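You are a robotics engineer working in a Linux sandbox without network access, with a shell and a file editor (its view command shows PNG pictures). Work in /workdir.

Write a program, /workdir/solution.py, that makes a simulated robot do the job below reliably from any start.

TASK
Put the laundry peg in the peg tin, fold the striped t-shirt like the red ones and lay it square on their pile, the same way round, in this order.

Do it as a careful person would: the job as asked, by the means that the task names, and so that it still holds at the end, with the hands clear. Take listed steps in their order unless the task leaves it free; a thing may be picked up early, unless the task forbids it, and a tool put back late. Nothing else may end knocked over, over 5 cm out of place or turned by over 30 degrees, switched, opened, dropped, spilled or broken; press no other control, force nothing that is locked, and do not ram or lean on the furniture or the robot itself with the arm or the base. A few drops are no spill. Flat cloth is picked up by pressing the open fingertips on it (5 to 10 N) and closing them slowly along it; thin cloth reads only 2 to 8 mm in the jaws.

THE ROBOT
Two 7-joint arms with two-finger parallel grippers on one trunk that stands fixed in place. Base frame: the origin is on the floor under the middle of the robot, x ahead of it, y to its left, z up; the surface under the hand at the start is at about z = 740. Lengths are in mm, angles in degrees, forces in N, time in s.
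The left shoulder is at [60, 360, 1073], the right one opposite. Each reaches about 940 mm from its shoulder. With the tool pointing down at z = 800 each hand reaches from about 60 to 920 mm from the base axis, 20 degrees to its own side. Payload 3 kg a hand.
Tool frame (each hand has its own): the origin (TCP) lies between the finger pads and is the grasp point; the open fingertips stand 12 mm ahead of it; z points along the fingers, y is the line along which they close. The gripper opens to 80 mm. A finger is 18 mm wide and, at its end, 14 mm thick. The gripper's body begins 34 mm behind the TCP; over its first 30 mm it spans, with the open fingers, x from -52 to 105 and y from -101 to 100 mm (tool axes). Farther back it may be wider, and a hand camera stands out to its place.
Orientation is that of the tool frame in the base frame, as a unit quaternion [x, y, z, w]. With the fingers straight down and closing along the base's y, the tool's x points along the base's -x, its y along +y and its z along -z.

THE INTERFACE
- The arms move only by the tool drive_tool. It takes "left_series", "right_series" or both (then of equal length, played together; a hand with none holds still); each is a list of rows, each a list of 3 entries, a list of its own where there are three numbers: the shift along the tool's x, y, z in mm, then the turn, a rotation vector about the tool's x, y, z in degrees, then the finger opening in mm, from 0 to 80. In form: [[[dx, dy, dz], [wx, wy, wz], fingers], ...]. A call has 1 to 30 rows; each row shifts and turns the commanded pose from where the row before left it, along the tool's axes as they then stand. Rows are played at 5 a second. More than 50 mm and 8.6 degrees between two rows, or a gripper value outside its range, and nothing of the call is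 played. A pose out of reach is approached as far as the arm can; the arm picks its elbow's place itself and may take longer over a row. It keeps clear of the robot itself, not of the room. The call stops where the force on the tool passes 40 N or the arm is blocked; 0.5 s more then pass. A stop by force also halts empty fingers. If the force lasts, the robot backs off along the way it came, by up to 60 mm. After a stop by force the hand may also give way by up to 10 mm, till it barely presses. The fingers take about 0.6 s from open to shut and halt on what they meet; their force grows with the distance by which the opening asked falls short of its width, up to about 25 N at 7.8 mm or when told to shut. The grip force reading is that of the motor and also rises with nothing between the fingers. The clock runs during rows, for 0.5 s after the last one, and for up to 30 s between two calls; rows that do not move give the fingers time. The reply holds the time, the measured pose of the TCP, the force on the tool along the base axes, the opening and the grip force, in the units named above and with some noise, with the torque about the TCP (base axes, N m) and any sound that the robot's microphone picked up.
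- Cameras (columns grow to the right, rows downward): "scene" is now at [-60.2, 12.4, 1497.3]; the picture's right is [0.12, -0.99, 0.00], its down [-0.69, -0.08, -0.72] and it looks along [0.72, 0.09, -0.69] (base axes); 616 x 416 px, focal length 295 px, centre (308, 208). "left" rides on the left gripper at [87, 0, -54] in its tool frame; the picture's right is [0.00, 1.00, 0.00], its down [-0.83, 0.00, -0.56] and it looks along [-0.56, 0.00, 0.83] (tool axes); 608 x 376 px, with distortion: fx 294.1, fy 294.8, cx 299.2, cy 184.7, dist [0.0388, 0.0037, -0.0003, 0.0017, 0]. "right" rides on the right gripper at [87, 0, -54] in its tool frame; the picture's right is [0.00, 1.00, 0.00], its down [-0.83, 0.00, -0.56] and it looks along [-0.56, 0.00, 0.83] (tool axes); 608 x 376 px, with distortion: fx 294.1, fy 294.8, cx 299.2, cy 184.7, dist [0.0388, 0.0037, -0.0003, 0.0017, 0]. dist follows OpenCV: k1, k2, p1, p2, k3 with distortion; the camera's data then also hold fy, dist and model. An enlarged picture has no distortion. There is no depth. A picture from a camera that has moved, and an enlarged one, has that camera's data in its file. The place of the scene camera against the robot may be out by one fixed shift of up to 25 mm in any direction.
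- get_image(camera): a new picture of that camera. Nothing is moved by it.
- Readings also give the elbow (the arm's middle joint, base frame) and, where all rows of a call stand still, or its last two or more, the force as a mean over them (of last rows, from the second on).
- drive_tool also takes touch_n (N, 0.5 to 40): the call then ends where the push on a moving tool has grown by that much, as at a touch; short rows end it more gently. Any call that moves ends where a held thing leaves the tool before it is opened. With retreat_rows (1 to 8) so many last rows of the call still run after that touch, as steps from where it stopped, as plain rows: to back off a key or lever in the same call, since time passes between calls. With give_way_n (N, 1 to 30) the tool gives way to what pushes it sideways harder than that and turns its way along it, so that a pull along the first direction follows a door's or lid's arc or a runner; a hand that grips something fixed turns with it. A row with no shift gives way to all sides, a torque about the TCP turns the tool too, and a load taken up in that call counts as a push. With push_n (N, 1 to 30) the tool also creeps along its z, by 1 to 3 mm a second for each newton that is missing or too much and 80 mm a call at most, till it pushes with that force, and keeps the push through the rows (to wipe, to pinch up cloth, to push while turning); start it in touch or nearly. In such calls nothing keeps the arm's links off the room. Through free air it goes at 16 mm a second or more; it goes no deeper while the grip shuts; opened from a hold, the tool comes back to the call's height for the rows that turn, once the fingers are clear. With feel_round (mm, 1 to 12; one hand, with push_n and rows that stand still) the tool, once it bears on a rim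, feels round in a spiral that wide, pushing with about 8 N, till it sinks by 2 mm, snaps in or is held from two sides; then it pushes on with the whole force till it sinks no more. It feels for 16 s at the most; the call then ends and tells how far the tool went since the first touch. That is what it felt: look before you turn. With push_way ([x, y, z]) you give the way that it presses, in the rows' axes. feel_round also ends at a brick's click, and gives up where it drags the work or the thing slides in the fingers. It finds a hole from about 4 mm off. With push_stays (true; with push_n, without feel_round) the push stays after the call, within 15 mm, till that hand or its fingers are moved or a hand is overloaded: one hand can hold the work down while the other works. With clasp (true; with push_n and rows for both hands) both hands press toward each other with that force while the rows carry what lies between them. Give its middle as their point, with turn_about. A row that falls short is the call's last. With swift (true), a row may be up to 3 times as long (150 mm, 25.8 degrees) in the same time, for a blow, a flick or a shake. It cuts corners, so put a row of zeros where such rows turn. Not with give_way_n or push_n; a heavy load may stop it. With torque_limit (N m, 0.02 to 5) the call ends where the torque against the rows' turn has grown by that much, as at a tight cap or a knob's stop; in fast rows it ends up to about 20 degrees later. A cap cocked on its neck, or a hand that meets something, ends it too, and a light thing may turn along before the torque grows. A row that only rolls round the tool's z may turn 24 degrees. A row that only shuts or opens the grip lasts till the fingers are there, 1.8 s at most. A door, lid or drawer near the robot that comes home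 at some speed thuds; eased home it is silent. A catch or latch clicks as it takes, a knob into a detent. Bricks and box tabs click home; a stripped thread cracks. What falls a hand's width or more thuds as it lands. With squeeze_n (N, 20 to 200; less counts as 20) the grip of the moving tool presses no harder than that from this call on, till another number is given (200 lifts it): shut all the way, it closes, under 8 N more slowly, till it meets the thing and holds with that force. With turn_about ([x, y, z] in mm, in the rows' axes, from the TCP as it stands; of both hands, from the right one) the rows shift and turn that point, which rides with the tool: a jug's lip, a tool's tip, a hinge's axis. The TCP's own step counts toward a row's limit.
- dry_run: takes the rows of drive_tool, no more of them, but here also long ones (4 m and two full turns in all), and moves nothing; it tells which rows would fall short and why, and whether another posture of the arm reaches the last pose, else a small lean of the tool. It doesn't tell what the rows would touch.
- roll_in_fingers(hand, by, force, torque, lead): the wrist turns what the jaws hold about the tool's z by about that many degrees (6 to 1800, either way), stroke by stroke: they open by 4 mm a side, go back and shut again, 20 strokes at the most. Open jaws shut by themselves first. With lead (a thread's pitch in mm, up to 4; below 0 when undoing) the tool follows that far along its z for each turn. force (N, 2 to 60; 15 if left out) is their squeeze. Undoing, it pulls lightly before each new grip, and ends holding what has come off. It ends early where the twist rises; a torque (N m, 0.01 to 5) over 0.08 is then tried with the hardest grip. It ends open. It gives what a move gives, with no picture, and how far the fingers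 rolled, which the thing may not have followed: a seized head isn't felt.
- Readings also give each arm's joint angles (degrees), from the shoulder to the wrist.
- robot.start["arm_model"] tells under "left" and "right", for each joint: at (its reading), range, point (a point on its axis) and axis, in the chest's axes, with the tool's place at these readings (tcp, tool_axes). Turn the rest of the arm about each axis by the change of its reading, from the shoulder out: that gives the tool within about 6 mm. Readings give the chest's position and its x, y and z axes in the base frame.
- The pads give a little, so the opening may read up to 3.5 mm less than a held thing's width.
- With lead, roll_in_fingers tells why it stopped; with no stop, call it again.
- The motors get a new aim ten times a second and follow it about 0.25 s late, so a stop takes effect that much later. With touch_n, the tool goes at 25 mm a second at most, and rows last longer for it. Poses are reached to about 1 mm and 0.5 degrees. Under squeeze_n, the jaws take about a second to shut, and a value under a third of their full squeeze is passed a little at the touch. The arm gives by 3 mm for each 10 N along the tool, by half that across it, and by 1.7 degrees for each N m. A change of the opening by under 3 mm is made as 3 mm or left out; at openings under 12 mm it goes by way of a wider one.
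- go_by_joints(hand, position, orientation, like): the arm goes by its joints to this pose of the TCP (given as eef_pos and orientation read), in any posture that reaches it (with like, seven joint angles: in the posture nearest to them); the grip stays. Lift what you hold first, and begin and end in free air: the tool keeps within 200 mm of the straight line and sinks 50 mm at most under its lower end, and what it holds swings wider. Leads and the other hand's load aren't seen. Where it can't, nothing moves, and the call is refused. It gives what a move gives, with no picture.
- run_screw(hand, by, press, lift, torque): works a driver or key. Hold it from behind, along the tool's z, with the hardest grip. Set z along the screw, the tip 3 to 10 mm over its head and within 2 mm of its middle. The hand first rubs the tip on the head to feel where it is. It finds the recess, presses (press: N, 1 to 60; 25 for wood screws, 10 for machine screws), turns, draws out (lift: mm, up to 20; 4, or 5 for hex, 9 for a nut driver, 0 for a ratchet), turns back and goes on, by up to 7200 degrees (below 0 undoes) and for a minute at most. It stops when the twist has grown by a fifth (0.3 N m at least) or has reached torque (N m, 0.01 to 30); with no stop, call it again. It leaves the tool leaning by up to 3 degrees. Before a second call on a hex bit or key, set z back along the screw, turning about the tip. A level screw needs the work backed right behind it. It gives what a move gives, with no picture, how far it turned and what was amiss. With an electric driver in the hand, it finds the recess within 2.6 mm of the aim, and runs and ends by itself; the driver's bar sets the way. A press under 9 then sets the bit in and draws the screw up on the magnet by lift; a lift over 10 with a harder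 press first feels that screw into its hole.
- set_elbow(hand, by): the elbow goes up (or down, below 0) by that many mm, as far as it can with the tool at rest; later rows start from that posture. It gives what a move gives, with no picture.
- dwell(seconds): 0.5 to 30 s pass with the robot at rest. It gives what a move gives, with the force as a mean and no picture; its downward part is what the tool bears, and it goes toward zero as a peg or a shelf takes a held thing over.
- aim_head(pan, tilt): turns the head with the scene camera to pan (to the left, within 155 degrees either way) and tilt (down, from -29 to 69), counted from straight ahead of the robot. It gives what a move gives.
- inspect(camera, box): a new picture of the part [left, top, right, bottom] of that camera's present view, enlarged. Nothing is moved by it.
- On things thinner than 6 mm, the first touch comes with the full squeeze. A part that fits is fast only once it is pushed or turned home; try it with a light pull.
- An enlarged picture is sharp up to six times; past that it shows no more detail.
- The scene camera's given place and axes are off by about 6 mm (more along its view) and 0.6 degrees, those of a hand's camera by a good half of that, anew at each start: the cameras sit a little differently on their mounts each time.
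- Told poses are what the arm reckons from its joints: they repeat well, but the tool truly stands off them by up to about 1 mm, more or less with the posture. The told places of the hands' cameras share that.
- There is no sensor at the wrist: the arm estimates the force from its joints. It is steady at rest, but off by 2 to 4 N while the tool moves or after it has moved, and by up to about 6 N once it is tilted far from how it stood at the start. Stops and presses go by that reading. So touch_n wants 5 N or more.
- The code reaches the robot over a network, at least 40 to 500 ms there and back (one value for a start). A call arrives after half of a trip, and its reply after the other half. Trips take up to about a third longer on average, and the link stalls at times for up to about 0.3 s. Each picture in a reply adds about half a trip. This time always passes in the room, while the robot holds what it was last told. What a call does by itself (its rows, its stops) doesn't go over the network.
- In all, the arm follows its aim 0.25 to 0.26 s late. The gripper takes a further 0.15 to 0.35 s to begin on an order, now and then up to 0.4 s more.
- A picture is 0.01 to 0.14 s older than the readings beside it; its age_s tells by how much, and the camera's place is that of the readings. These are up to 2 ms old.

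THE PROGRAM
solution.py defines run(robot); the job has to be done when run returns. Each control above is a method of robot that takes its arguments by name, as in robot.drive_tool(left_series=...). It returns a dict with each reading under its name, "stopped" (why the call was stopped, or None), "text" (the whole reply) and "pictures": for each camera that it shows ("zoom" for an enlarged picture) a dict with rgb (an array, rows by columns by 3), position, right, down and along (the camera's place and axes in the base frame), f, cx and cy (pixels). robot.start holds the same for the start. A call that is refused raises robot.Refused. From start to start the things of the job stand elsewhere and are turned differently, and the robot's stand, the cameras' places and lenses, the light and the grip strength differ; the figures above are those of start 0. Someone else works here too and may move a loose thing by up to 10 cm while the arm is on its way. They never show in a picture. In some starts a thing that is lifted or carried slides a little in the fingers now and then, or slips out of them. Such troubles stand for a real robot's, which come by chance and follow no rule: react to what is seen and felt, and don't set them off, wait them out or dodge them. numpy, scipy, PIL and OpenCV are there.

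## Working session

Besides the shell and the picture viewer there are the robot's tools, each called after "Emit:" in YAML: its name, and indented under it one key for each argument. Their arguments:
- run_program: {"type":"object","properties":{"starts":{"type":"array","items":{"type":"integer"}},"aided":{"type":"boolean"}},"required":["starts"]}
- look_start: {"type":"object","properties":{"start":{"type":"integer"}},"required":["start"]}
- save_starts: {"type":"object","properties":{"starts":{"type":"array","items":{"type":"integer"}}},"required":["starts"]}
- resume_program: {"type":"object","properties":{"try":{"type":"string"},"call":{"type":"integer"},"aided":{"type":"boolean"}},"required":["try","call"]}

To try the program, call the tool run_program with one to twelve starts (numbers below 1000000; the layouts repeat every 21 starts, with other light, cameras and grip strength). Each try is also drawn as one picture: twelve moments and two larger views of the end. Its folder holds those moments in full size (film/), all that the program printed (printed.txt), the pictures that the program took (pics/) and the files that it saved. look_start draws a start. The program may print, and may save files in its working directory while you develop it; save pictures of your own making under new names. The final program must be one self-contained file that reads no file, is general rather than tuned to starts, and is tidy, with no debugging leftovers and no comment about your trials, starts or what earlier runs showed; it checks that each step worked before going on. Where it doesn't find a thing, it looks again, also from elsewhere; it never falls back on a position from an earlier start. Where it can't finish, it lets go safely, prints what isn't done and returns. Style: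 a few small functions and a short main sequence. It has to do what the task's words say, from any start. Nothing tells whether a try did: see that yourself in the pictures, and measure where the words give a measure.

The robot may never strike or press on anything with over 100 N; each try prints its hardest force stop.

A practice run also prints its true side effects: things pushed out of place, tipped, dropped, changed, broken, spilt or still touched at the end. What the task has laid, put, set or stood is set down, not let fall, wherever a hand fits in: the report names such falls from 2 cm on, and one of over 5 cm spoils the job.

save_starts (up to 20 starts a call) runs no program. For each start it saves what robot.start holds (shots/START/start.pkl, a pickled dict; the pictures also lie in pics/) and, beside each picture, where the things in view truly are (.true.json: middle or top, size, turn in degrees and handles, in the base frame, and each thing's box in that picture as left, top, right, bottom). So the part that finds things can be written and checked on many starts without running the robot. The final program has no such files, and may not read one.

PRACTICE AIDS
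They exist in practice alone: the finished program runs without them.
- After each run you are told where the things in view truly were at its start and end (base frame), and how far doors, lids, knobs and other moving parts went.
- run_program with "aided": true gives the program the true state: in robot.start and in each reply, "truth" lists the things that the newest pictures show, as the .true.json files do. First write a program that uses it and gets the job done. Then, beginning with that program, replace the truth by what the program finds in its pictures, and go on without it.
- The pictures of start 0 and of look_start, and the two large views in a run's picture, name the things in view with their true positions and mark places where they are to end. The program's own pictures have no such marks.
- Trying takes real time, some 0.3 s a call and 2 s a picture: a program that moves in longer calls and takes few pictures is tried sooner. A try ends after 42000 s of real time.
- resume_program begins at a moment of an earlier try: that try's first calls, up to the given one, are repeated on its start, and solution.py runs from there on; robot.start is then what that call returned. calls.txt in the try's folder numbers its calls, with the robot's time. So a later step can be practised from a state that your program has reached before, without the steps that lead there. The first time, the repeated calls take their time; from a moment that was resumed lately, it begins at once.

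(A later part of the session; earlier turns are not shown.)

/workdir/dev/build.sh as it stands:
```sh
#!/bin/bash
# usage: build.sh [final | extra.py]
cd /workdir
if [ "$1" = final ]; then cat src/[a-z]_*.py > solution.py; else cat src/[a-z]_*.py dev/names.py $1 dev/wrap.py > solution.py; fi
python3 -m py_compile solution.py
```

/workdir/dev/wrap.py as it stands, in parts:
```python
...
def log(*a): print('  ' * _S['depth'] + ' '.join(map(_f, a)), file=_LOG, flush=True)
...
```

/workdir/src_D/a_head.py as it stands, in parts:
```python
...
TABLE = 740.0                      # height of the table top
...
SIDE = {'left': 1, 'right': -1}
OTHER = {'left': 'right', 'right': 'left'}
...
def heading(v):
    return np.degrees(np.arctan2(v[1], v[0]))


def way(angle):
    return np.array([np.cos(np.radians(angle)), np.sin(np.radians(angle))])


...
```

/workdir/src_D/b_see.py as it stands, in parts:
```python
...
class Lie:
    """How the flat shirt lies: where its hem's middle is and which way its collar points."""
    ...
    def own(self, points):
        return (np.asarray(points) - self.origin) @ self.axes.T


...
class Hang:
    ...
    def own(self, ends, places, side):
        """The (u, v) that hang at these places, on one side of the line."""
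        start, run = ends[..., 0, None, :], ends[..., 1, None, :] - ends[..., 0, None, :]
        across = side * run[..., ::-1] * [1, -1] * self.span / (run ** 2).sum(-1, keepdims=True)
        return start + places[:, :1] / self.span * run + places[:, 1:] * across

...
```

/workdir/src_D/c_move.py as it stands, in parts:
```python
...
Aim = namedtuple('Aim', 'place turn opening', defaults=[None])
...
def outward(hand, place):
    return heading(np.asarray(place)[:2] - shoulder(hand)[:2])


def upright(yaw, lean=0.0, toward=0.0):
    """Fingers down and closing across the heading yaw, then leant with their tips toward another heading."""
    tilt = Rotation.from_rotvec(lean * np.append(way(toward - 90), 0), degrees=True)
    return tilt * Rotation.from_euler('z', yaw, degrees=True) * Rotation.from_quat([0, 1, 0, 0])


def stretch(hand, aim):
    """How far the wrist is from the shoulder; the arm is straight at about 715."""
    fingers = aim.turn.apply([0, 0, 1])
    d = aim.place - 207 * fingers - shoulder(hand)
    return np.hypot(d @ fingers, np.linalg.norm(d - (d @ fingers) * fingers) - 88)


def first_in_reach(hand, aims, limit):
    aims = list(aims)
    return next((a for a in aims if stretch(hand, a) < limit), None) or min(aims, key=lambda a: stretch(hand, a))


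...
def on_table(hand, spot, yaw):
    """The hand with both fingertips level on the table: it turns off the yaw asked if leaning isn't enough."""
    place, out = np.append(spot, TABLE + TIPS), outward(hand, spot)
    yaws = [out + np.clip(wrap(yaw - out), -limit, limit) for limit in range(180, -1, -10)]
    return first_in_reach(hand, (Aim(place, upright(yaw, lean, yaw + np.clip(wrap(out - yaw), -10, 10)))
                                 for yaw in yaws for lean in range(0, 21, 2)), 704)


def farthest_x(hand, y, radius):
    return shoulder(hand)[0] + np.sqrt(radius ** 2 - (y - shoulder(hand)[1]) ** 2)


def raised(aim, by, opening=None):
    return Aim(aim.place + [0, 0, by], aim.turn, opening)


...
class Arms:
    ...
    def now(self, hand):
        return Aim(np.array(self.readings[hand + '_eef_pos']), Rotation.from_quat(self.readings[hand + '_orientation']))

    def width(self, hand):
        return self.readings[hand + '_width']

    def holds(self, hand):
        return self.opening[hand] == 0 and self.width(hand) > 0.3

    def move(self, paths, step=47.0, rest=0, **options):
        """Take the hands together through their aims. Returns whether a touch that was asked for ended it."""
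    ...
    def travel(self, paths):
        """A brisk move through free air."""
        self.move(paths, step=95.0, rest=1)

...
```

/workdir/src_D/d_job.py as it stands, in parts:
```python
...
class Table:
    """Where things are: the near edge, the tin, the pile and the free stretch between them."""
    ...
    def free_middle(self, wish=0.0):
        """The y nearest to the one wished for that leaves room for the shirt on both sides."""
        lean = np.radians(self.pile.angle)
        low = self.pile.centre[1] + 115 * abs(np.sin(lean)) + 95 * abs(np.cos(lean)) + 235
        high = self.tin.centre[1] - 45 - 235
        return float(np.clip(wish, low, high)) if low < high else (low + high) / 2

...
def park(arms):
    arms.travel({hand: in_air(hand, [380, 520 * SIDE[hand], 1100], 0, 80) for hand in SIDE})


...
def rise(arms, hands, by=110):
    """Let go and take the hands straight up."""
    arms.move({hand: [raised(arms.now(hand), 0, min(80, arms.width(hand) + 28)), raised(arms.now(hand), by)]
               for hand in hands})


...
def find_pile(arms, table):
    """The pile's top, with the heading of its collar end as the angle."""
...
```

View /workdir/pics/m1.png

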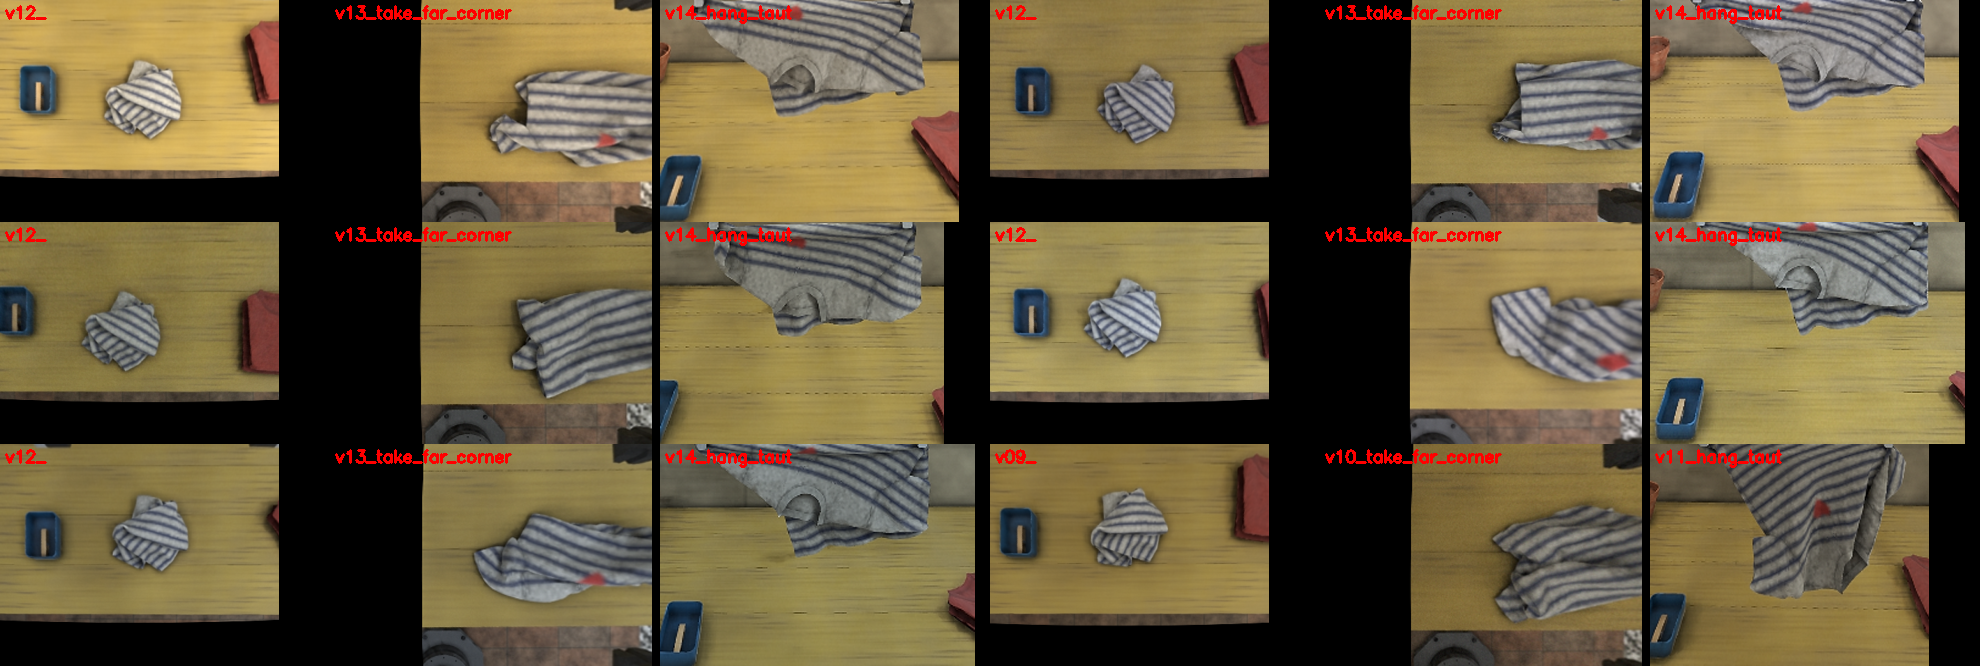

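```bash
cd /workdir && cat > dev/grips.py <<'E'
import sys,re,glob
for path in sorted(sum((glob.glob(p) for p in sys.argv[1:]),[])):
    prev=0; cur={}; out=[]
    for line in open(path+'/log.txt'):
        m=re.match(r'\s*#(\d+) t([\d.]+) r\d+ (.*)',line)
        if not m: continue
        t=float(m[2]); hands=re.findall(r'([LR])\[(.*?)\] F\[(.*?)\] w([\d.]+) g(\d+)',m[3])
        for h,p,F,w,g in hands:
            if 'push_n' in m[3] and float(w)<15:
                cur[h]=[f'{path[-8:]} #{m[1]} {h} dt{t-prev:.1f} z{p.split(",")[2]}:']; out.append(cur[h])
            if h in cur:
                if float(w)>15: del cur[h]
                else:
                    s=f'{w}/{g}'+('T' if 'touch' in m[3] else '')
                    if s!=cur[h][-1]: cur[h].append(s)
        prev=t
    for o in out:
        if int(o[1].split('/')[1].strip('T'))<18 or '-a' in sys.argv: print(' '.join(o[:14]))
    print(path,len(out),'pinches')
E
python3 dev/grips.py 'runs/010_*' | cut -c1-170
```

```text
0_start0 #34 R dt6.8 z 756: 5.0/7 4.7/6 0.0/20T
0_start0 #71 R dt3.8 z 759: 3.2/15 3.1/15 2.9/25T 2.9/25 2.9/25T 2.9/25
0_start0 #77 L dt6.7 z 755: 4.7/6 4.1/6 4.1/5T 4.1/6
0_start0 #96 L dt2.4 z 754: 3.6/14
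runs/010_start0 12 pinches
0_start1 #47 L dt6.7 z 755: 6.0/7 5.5/5 5.2/4T
0_start1 #57 L dt6.7 z 756: 4.8/7 4.0/4 0.0/24T
0_start1 #74 L dt6.7 z 754: 5.0/8 5.0/7 4.5/6T
0_start1 #84 L dt6.7 z 754: 4.0/4 3.8/3 2.5/30T 2.5/30 2.5/30T 2.5/31
0_start1 #93 R dt6.7 z 758: 5.2/4 3.0/30 3.0/30T 2.8/30
0_start1 #110 L dt6.7 z 755: 4.2/7 4.0/7 3.8/6T
0_start1 #120 L dt6.7 z 758: 5.0/6 4.0/3
runs/010_start1 10 pinches
_start10 #34 L dt6.6 z 755: 4.3/5 2.3/44 2.3/44T 2.3/44 2.3/44T 2.3/44
_start10 #43 R dt6.5 z 754: 4.7/5 3.1/44 3.1/44T 2.7/44
_start10 #86 L dt6.6 z 755: 4.3/7 4.3/7T 4.3/7 4.3/6 4.3/6T 3.9/6
_start10 #104 L dt6.6 z 755: 4.3/10 3.9/9 3.9/9T 3.9/8
_start10 #130 L dt6.5 z 756: 3.9/9
runs/010_start10 13 pinches
_start13 #65 R dt6.6 z 757: 3.2/5 1.9/36 1.9/35T 1.9/36 1.9/36T 1.9/35 1.7/36 1.7/35T 1.7/36
_start13 #83 L dt6.6 z 754: 3.7/11 3.7/11T 3.7/11 3.7/12T 3.6/10
_start13 #127 L dt6.7 z 755: 3.9/4 2.6/36 2.6/36T 2.6/36
_start13 #136 L dt6.6 z 755: 4.1/5 3.9/4
runs/010_start13 11 pinches
_start15 #41 R dt7.1 z 762: 3.6/4 0.0/26
_start15 #55 L dt6.7 z 754: 4.2/5 2.0/33 2.0/33T 2.0/33 2.0/33T 2.0/34
_start15 #64 R dt6.7 z 755: 3.1/5 2.8/5 2.6/4T 2.6/5 2.6/4 2.4/3T 2.4/4 2.4/3 2.4/3T 1.8/33
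_start15 #73 L dt6.7 z 756: 4.4/8 3.9/6 4.0/6T 4.0/6
_start15 #82 L dt6.7 z 754: 3.0/4 2.9/3 2.9/3T 1.8/33
_start15 #92 L dt2.5 z 754: 0.8/2 0.3/0
runs/010_start15 8 pinches
0_start2 #47 L dt6.5 z 755: 4.6/6 4.4/5 4.2/5T 4.2/5
0_start2 #56 L dt6.5 z 755: 2.6/5 2.2/5 2.0/5T 2.0/4 2.0/3T 2.0/5 2.0/4 0.6/0T 0.6/0 0.6/0T 0.6/0 0.6/0T 0.6/0
0_start2 #66 R dt6.6 z 755: 4.2/9 4.0/9 4.0/8T 4.0/8
0_start2 #112 R dt7.0 z 757: 4.2/3 2.0/29 2.0/30 2.0/29 2.0/29T 2.0/29
0_start2 #118 L dt6.5 z 755: 4.8/5 4.4/4 0.0/22T
runs/010_start2 9 pinches
0_start3 #28 R dt7.0 z 760: 1.0/1 0.6/0 0.6/0T 0.6/0
0_start3 #57 R dt6.7 z 757: 5.8/5 5.0/3 2.9/0T 0.0/22 0.0/23
runs/010_start3 4 pinches
0_start4 #47 L dt6.6 z 757: 5.9/9 4.6/31 4.6/31T 4.6/31 4.6/30T 4.6/31 4.3/31 4.3/31T 4.3/31
0_start4 #56 R dt6.6 z 756: 5.3/7 5.0/6 5.0/6T
0_start4 #75 L dt6.5 z 755: 4.6/8 4.3/7 4.3/7T 4.0/6
0_start4 #92 L dt6.6 z 755: 4.6/6 4.3/5 4.3/5T
0_start4 #102 L dt6.5 z 757: 4.0/10 4.0/9 4.0/9T 4.0/9 4.0/9T 4.0/9 3.6/8 4.0/9T 4.0/9
0_start4 #111 R dt6.6 z 754: 3.3/4 2.3/31 2.3/31T 2.0/31
0_start4 #120 R dt6.6 z 754: 5.0/4 2.0/31 2.0/31T 2.0/30
runs/010_start4 10 pinches
0_start5 #80 L dt6.7 z 755: 3.4/7 3.1/5 3.1/5T 2.8/4
0_start5 #109 R dt7.1 z 758: 8.4/7 4.8/37 4.5/36 4.5/36T
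0_start5 #115 L dt6.7 z 756: 4.2/8 3.9/6 3.9/5T 3.9/6 3.9/5 3.6/5
0_start5 #125 R dt6.7 z 755: 4.5/4
runs/010_start5 10 pinches
0_start7 #54 L dt6.6 z 755: 4.9/10 4.9/9 4.9/10T 4.9/9 4.9/10 4.9/9T 4.3/8
0_start7 #80 L dt6.6 z 755: 4.9/7 4.1/4 4.1/4T 4.1/4 4.1/4T 2.9/36
0_start7 #106 L dt6.6 z 756: 4.9/10 4.6/9 4.6/8T 4.6/9
0_start7 #125 L dt6.6 z 756: 6.7/11 6.4/10 6.1/9T 6.1/9
runs/010_start7 12 pinches
0_start8 #56 R dt6.6 z 756: 5.0/8 4.9/9 4.9/8T
0_start8 #76 R dt6.6 z 755: 4.3/5 4.2/5 4.2/5T 4.2/4 4.2/5 4.2/5T 4.2/4
0_start8 #85 L dt6.6 z 755: 5.2/6 5.0/5 0.0/24T
runs/010_start8 7 pinches
0_start9 #41 R dt7.1 z 762: 4.8/4 2.2/30 2.2/31 2.2/30 2.2/30T 1.9/30
0_start9 #47 L dt6.8 z 756: 5.5/6 4.8/3 0.0/24T
0_start9 #64 L dt6.8 z 757: 6.7/10 0.0/24
runs/010_start9 4 pinches
```

```bash
cd /workdir && python3 dev/grips.py 'runs/006_*' 'runs/008_*' 'runs/009_*' 'runs/004*' | cut -c1-130 | tail -70; grep -n "def pinch" -A14 src_A/c_move.py | head -40; sed -n 1,3p runs/010_start1/calls.txt | cut -c1-300; grep -n "^47\b" runs/010_start1/calls.txt | cut -c1-900
```

```text
125:    def pinch(self, aims, opening, height=12):
126-        """Press the open fingertips on cloth that is about this high at most, and shut them along it."""
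127-        self.travel({hand: raised(aim, height + 60, opening) for hand, aim in aims.items()})
128-        self.move({hand: raised(aim, height) for hand, aim in aims.items()}, step=35)
129-        self.move({hand: self.now(hand) for hand in aims}, rest=2 + int(height / 5), push_n=7)
130-        pressed = {hand: raised(self.now(hand), -1.5 - height / 15) for hand in aims}
131-        self.carry({hand: [aim, raised(aim, 0, 0)] for hand, aim in pressed.items()}, rest=1)
132-
133-    def picture(self, camera):
134-        return self.call('get_image', camera=camera)['pictures'][camera]
135-
136-    def scene(self, corners):
137-        """The scene camera's enlarged picture of the room between these points."""
138-        camera = self.readings['pictures'].get('scene') or self.picture('scene')
139-        col, row = project(camera, corners)
1 1.8 s drive_tool
2 2.0 s inspect
3 4.6 s drive_tool
47:47 77.7 s drive_toolTraceback (most recent call last):
  File "/workdir/dev/grips.py", line 4, in <module>
    for line in open(path+'/log.txt'):
                ~~~~^^^^^^^^^^^^^^^^^
FileNotFoundError: [Errno 2] No such file or directory: 'runs/004_start0/log.txt'
```

```bash
cd /workdir && ls runs/006_start0 | head -5; for d in runs/006_start0 runs/006_start1 runs/008_start0 runs/008_start1 runs/008_start3 runs/009_start0 runs/009_start1 runs/009_start2 runs/009_start3 runs/009_start15; do echo == $d; grep -A2 "push_n" $d/log.txt | grep "#" | sed 's/F\[[^]]*\]//g; s/ r[0-9]* / /; s/^ *//; s/\[[^]]*\]//g' | tr '\n' ';' | cut -c1-1100; echo; done
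```

```text
calls.txt
diag.pkl
diaglaid.pkl
film
film.png
== runs/006_start0

== runs/006_start1

== runs/008_start0
#30 t41.4 push_n L  w59.9 g0 ;#31 t45.6 L  w10.1 g23 ;#40 t64.2 push_n L  w44.3 g0 ;#41 t66.6 L  w4.7 g25 ;#50 t85.5 push_n L  w44.3 g0 ;#51 t88.0 L  w6.3 g18 ;#60 t106.3 push_n L  w43.4 g0 ;#61 t108.6 L  w4.5 g25 ;#70 t128.2 push_n L  w44.5 g0 ;#71 t130.4 L  w3.6 g25 ;#80 t146.1 push_n L  w59.9 g0 ;#81 t149.6 L  w7.0 g15 ;#90 t169.4 push_n L  w43.7 g0 ;#91 t172.0 L  w8.8 g19 ;#100 t190.5 push_n L  w43.6 g0 ;#101 t193.2 L  w4.5 g25 ;#108 t207.9 push_n R  w43.9 g0 ;#109 t209.6 R  w3.2 g25 ;#121 t232.3 push_n R  w43.9 g0 ;#122 t238.4 R  w5.2 g3 ;#134 t259.7 push_n R  w43.9 g0 ;#135 t262.0 R  w0.0 g18 ;#144 t279.5 push_n L  w59.9 g0 ;#145 t285.7 L  w6.7 g13 ;#154 t304.4 push_n L  w44.1 g0 ;#155 t310.6 L  w7.6 g5 ;#162 t324.2 push_n R  w43.9 g0 ;#163 t330.3 R  w6.5 g4 ;

== runs/008_start1
#69 t88.7 push_n R  w60.0 g0 ;#70 t92.5 R  w8.5 g19 ;#79 t111.9 push_n R  w44.2 g0 ;#80 t115.0 R  w3.2 g30 ;#87 t129.1 push_n L  w44.0 g0 ;#88 t135.2 L  w6.2 g4 ;#100 t155.1 push_n L  w44.0 g0 ;#101 t156.8 L  w0.0 g22 ;#110 t175.1 push_n R  w60.0 g0 ;#111 t179.4 R  w4.0 g30 ;#120 t198.6 push_n R  w44.0 g0 ;#121 t201.5 R  w3.2 g30 ;#128 t214.7 push_n L  w43.5 g0 ;#129 t216.9 L  w5.0 g30 ;#141 t236.4 push_n L  w43.8 g0 ;#142 t238.2 L  w0.0 g21 ;#151 t255.3 push_n R  w59.8 g0 ;#152 t257.2 R  w0.0 g24 ;#159 t271.0 push_n R  w59.5 g0 ;#160 t273.9 R  w0.0 g24 ;

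== runs/008_start3
#30 t39.5 push_n R  w60.0 g0 ;#31 t42.5 R  w10.9 g28 ;#40 t59.8 push_n R  w44.2 g0 ;#41 t65.8 R  w5.0 g7 ;#48 t78.3 push_n L  w43.8 g0 ;#49 t84.4 L  w6.1 g5 ;#61 t101.8 push_n R  w44.0 g0 ;#62 t103.6 R  w0.0 g22 ;#71 t120.1 push_n R  w60.0 g0 ;#72 t123.6 R  w8.3 g26 ;#81 t140.5 push_n R  w44.3 g0 ;#82 t146.6 R  w6.9 g6 ;#91 t164.8 push_n R  w43.8 g0 ;#92 t168.2 R  w3.5 g29 ;#99 t182.1 push_n L  w44.3 g1 ;#100 t183.3 L  w13.8 g0 stopped in row 2 (left hand): the force on the tool passed its limit at 40 N (the readings are from after the stop); the commanded pose is now the measured one;#107 t196.2 push_n R  w60.0 g0 ;#108 t198.8 R  w7.4 g19 ;#121 t224.1 push_n R  w60.0 g0 ;#122 t226.6 R  w8.5 g21 ;#131 t244.0 push_n R  w43.8 g0 ;#132 t247.0 R  w2.4 g29 ;#141 t267.4 push_n R  w44.0 g0 ;#142 t270.2 R  w3.5 g29 ;#151 t287.6 push_n R  w44.0 g0 ;#152 t290.5 R  w3.2 g29 ;#161 t309.2 push_n R  w44.2 g0 ;#162 t315.2 R  w5.8 g7 ;

== runs/009_start0
#28 t41.3 push_n L  w2.0 g25 ;#36 t61.8 push_n L  w2.0 g25 ;#37 t65.1 swift L  w2.0 g25 R  w79.9 g0 ;#42 t80.3 push_n R  w4.5 g3 ;#43 t84.1 L  w2.0 g25 R  w2.3 g25 ;#44 t87.7 touch_n L  w2.0 g25 R  w2.3 g25 stopped in row 7 (right hand): the force on the tool changed by as much as was asked; the commanded pose now lies on the row's line, as far along as the tool got;#51 t100.8 push_n L  w2.3 g25 ;#52 t104.8 L  w2.3 g25 R  w2.3 g25 ;#53 t107.8 touch_n L  w2.3 g25 R  w2.3 g25 stopped in row 6 (left hand): the force on the tool changed by as much as was asked; the commanded pose now lies on the row's line, as far along as the tool got;#61 t124.7 push_n L  w2.5 g25 ;#62 t127.7 L  w2.5 g25 R  w2.2 g25 ;#63 t130.6 touch_n L  w2.5 g25 R  w2.2 g25 stopped in row 6 (left hand): the force on the tool changed by as much as was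 asked; the commanded pose now lies on the row's line, as far along as the tool got;#70 t145.6 push_n L  w3.6 g25 ;#71 t148.7 L  w3.4 g25 R  w2.2 g25 ;#72 t150.8 touch_n L  w3.4 g25 R  w2.2 g25 stopped in row 4 (left hand): the force on the tool changed by as much as was a

== runs/009_start1
#41 t57.1 push_n R  w2.5 g30 ;#49 t76.5 push_n R  w1.5 g30 ;#50 t80.0 swift L  w79.5 g0 R  w1.5 g30 ;#57 t96.5 push_n R  w3.0 g29 ;#58 t99.8 swift L  w79.5 g0 R  w3.0 g31 ;#65 t117.1 push_n R  w4.0 g28 ;#66 t119.8 swift L  w79.5 g0 R  w3.8 g28 ;#73 t137.7 push_n R  w2.2 g30 ;#74 t140.9 swift L  w79.5 g0 R  w2.0 g30 ;#79 t154.6 push_n L  w4.0 g30 ;#80 t157.5 L  w4.0 g30 R  w2.0 g30 ;#81 t160.4 touch_n L  w4.0 g30 R  w2.2 g29 stopped in row 6 (right hand): the force on the tool changed by as much as was asked; the commanded pose now lies on the row's line, as far along as the tool got;#88 t173.8 push_n R  w3.8 g27 ;#89 t176.8 L  w4.0 g30 R  w3.5 g27 ;#90 t178.9 touch_n L  w4.0 g30 R  w3.5 g27 stopped in row 4 (left hand): the force on the tool changed by as much as was asked; the commanded pose now lies on the row's line, as far along as the tool got;#98 t198.8 push_n R  w3.5 g4 ;#99 t201.8 L  w3.8 g31 R  w2.0 g30 ;#100 t205.1 touch_n L  w3.8 g30 R  w2.0 g30 stopped in row 7 (left hand): the force on the tool changed by as much as was asked; the commanded pose now lies on the row's lin

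== runs/009_start2
#41 t57.2 push_n R  w3.0 g25 ;#49 t77.1 push_n R  w3.6 g29 ;#50 t80.2 swift L  w79.8 g0 R  w3.6 g29 ;#57 t95.8 push_n R  w2.8 g27 ;#58 t98.9 swift L  w79.8 g0 R  w2.8 g27 ;#63 t108.5 push_n L  w2.4 g29 ;#64 t111.5 L  w2.4 g29 R  w2.8 g27 ;#65 t114.0 touch_n L  w2.4 g29 R  w2.8 g28 stopped in row 6 (left hand): the force on the tool changed by as much as was asked; the commanded pose now lies on the row's line, as far along as the tool got;#73 t134.7 push_n L  w4.4 g4 ;#74 t137.4 L  w2.2 g29 R  w2.8 g27 ;#75 t139.5 touch_n L  w2.2 g29 R  w2.8 g27 stopped in row 4 (right hand): the force on the tool changed by as much as was asked; the commanded pose now lies on the row's line, as far along as the tool got;#83 t159.1 push_n L  w4.8 g4 ;#84 t162.0 L  w4.4 g4 R  w2.8 g27 ;#85 t164.2 touch_n L  w4.4 g3 R  w2.8 g28 stopped in row 5 (right hand): the force on the tool changed by as much as was asked; the commanded pose now lies on the row's line, as far along as the tool got;#92 t177.9 push_n L  w4.4 g27 ;#93 t181.5 L  w4.4 g28 R  w2.8 g27 ;#94 t183.3 touch_n L  w4.4 g27 R  w2.8 g27 stopped

== runs/009_start3
#28 t42.0 push_n R  w1.4 g1 ;#34 t55.1 push_n L  w3.0 g29 ;#35 t58.0 L  w3.0 g29 R  w0.8 g0 ;#36 t60.8 touch_n L  w3.0 g29 R  w0.8 g0 ;#50 t89.4 push_n R  w7.8 g3 ;#56 t102.3 push_n L  w3.4 g29 ;#57 t105.2 L  w3.2 g29 R  w3.8 g28 ;#58 t109.0 touch_n L  w3.2 g29 R  w3.8 g28 stopped in row 8 (left hand): the force on the tool changed by as much as was asked; the commanded pose now lies on the row's line, as far along as the tool got;#65 t123.3 push_n L  w3.4 g25 ;#66 t126.2 L  w3.2 g24 R  w3.8 g28 ;#67 t128.2 touch_n L  w3.2 g25 R  w3.8 g28 stopped in row 4 (left hand): the force on the tool changed by as much as was asked; the commanded pose now lies on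 the row's line, as far along as the tool got;#75 t149.0 push_n L  w4.6 g6 ;#76 t152.6 L  w4.2 g5 R  w3.8 g28 ;#77 t156.0 touch_n L  w4.2 g5 R  w3.8 g28 stopped in row 7 (left hand): the force on the tool changed by as much as was asked; the commanded pose now lies on the row's line, as far along as the tool got;#84 t169.5 push_n L  w3.5 g22 ;#85 t172.5 L  w3.4 g22 R  w3.8 g28 ;#86 t174.1 touch_n L  w3.4 g22 R  w3.8 g28 stopped in row 3

== runs/009_start15
#41 t63.4 push_n R  w4.6 g7 ;#49 t83.4 push_n R  w3.5 g30 ;#50 t85.9 swift L  w80.0 g0 R  w3.4 g30 ;#57 t105.2 push_n R  w3.6 g12 ;#58 t107.9 swift L  w80.0 g0 R  w3.1 g10 ;#65 t123.5 push_n R  w1.9 g33 ;#66 t126.0 swift L  w80.0 g0 R  w1.9 g33 ;#73 t142.7 push_n R  w2.4 g33 ;#74 t146.0 swift L  w80.0 g0 R  w2.4 g33 ;#79 t160.9 push_n L  w4.2 g13 ;#80 t164.1 L  w4.1 g12 R  w2.3 g34 ;#81 t167.2 touch_n L  w4.0 g12 R  w2.3 g33 stopped in row 7 (right hand): the force on the tool changed by as much as was asked; the commanded pose now lies on the row's line, as far along as the tool got;#95 t194.6 push_n R  w2.0 g25 ;#101 t212.3 push_n L  w3.1 g14 ;#102 t215.9 L  w2.9 g14 R  w1.9 g25 ;#103 t218.5 touch_n L  w2.9 g13 R  w1.9 g25 stopped in row 6 (right hand): the force on the tool changed by as much as was asked; the commanded pose now lies on the row's line, as far along as the tool got;#110 t230.3 push_n L  w3.2 g33 ;#111 t233.3 L  w3.1 g33 R  w1.9 g24 ;#112 t235.8 touch_n L  w3.1 g32 R  w1.9 g24 stopped in row 5 (left hand): the force on the tool changed by as much as was asked; the c
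```

```bash
cd /workdir && python3 - <<'E'
import re
s=open('src/c_move.py').read()
s=s.replace('''def upright(yaw, lean=0.0, toward=0.0):
    """Fingers down and closing across the heading yaw, then leant with their tips toward another heading."""
    tilt = Rotation.from_rotvec(lean * np.append(way(toward - 90), 0), degrees=True)
    return tilt * Rotation.from_euler('z', yaw, degrees=True) * Rotation.from_quat([0, 1, 0, 0])
''','''def tilt(lean, toward):
    return Rotation.from_rotvec(lean * np.append(way(toward - 90), 0), degrees=True)


def upright(yaw, lean=0.0, toward=0.0):
    """Fingers down and closing across the heading yaw, then leant with their tips toward another heading."""
    return tilt(lean, toward) * Rotation.from_euler('z', yaw, degrees=True) * Rotation.from_quat([0, 1, 0, 0])
''')
s=s.replace('''def farthest_x(''','''TURN_FAR, TURN_NEAR = -30, 30


def close_together(far, spots, z):
    """Both hands at these spots, leaning away from each other; the far one has its camera toward the other."""
    near, side = OTHER[far], SIDE[far]
    axis = heading(spots[far] - spots[near])
    aims = {}
    for hand, yaw, apart in ((far, axis + TURN_FAR * side, -20), (near, axis + TURN_NEAR * side, 20)):
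        place = np.append(spots[hand], z)
        aims[hand] = first_in_reach(hand, (Aim(place, tilt(lean, outward(hand, place)) * upright(yaw, apart, yaw))
                                           for lean in range(0, 76, 2)), 700)
    return aims


def farthest_x(''')
s=s.replace("self.width(hand) > 0.3","self.width(hand) > 0.9")
open('src/c_move.py','w').write(s)
E
cat > dev/e6.py <<'E'

import os
_N = int(os.getcwd().split('start')[-1].split('_')[0]) if 'start' in os.getcwd() else 0
def err(arms, aims):
    e = max(np.linalg.norm(arms.now(h).place - a.place) for h, a in aims.items()); d = max(np.degrees((arms.now(h).turn.inv() * a.turn).magnitude()) for h, a in aims.items())
    return '.' if e < 3 and d < 1.5 else f'{e:.0f}/{d:.0f}'
def seq(arms, name, aims_list):
    out = []
    park(arms)
    try:
        first = aims_list[0]
        arms.travel({h: raised(Aim(a.place + [0, 150 * SIDE[h], 0], a.turn), 60, 40) if stretch(h, Aim(a.place + [0, 150 * SIDE[h], 60], a.turn)) < 705 else raised(a, 60, 40) for h, a in first.items()})
        for aims in aims_list:
            arms.move(aims, rest=1); out.append(err(arms, aims))
    except Trouble as t: out.append('STOP')
    print(name, ' '.join(out))
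    try: arms.move({h: Aim(arms.now(h).place + [-30, 120 * SIDE[h], 30], arms.now(h).turn) for h in SIDE})
    except Trouble: pass
def hands_test(arms):
    global TURN_FAR, TURN_NEAR
    TURN_FAR, TURN_NEAR = {1: (0, 0), 3: (0, 30), 4: (-30, -30), 5: (-30, 0), 6: (-30, 30), 8: (-30, 60), 9: (-15, 15), 10: (-15, 45)}[_N]
    print(TURN_FAR, TURN_NEAR); Z = 845
    for y0, far in ((-115, 'right'), (0, 'right'), (20, 'left'), (80, 'left')):
        at = lambda y, z: close_together(far, {far: np.array([697., y]), OTHER[far]: np.array([547., y])}, Z + z)
        seq(arms, f'fold {y0} {far}', [at(y0 - 200, 0), at(y0 - 100, 90), at(y0, 170), at(y0 + 100, 100), at(y0 + 185, 15)])
    for y0, far in ((-100, 'right'), (-100, 'left'), (60, 'right'), (60, 'left')):
        def at(c, a, z): return close_together(far, {far: np.array(c) + 75 * way(a), OTHER[far]: np.array(c) - 75 * way(a)}, z)
        s = SIDE[far]
        seq(arms, f'carry {y0} {far}', [at([622, y0], 0, Z), at([622, y0 + 100], 0, 1030), at([680, y0 / 2 - 70], 45 * s, 1030), at([755, -255], 90 * s, 1015), at([640, -255], 90 * s, 920), at([535, -255], 90 * s, Z)])
def push_pile(arms, centre, half, toward, by, turn=0):
    def aim(c, d, z): return Aim(np.append(c - (half + 16) * way(d), TABLE + 19 + z), upright(d + 180, 35, d), 80)
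    a = aim(centre - 25 * way(toward), toward, 0)
    arms.travel({'right': [raised(a, 120, 80), raised(a, 120), raised(a, 30)]})
    arms.move({'right': [a, aim(centre, toward, 0), aim(centre + by * way(toward), toward + turn, 0)]}, step=22)
    print('F', arms.readings['right_contact_force'])
    b = aim(centre + (by - 25) * way(toward), toward + turn, 0)
    arms.move({'right': [b, raised(b, 120)]})
def pile_test(arms):
    table = Table(arms); table.middle = table.free_middle()
    home = table.pile = find_pile(arms, table); print('pile', np.round(np.hstack(home)))
    to = np.array([640., {0: -290, 2: -330, 15: -360, 7: -320}[_N]]); h = max(home.angle, 15)
    a = on_table('right', home.centre, home.angle); arms.move({'right': [raised(a, 150, 80), raised(a, 50)]})
    arms.move({'right': [arms.now('right')] * 4}, push_n=18); n = arms.now('right')
    arms.move({'right': Aim(np.append(to, n.place[2]), upright(h))}, step=20, push_n=18); rise(arms, ['right'])
    table.pile = home._replace(centre=to); pile = table.pile = find_pile(arms, table); print('wanted', to, h, 'pile', np.round(np.hstack(pile)))
    u, v = Lie(pile.centre, pile.angle).own(home.centre)
    push_pile(arms, pile.centre, 95, pile.angle - 90, u, home.angle - pile.angle)
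    c = pile.centre + u * way(pile.angle - 90); u, v = Lie(c, home.angle).own(home.centre)
    push_pile(arms, c, 115, home.angle, v)
    table.pile = home; print('pile', np.round(np.hstack(find_pile(arms, table))))
def dev_run(robot):
    arms = Arms(robot)
    (pile_test if _N in (0, 2, 15, 7) else hands_test)(arms)
E
dev/build.sh dev/e6.py
```

```text
(no output)
```

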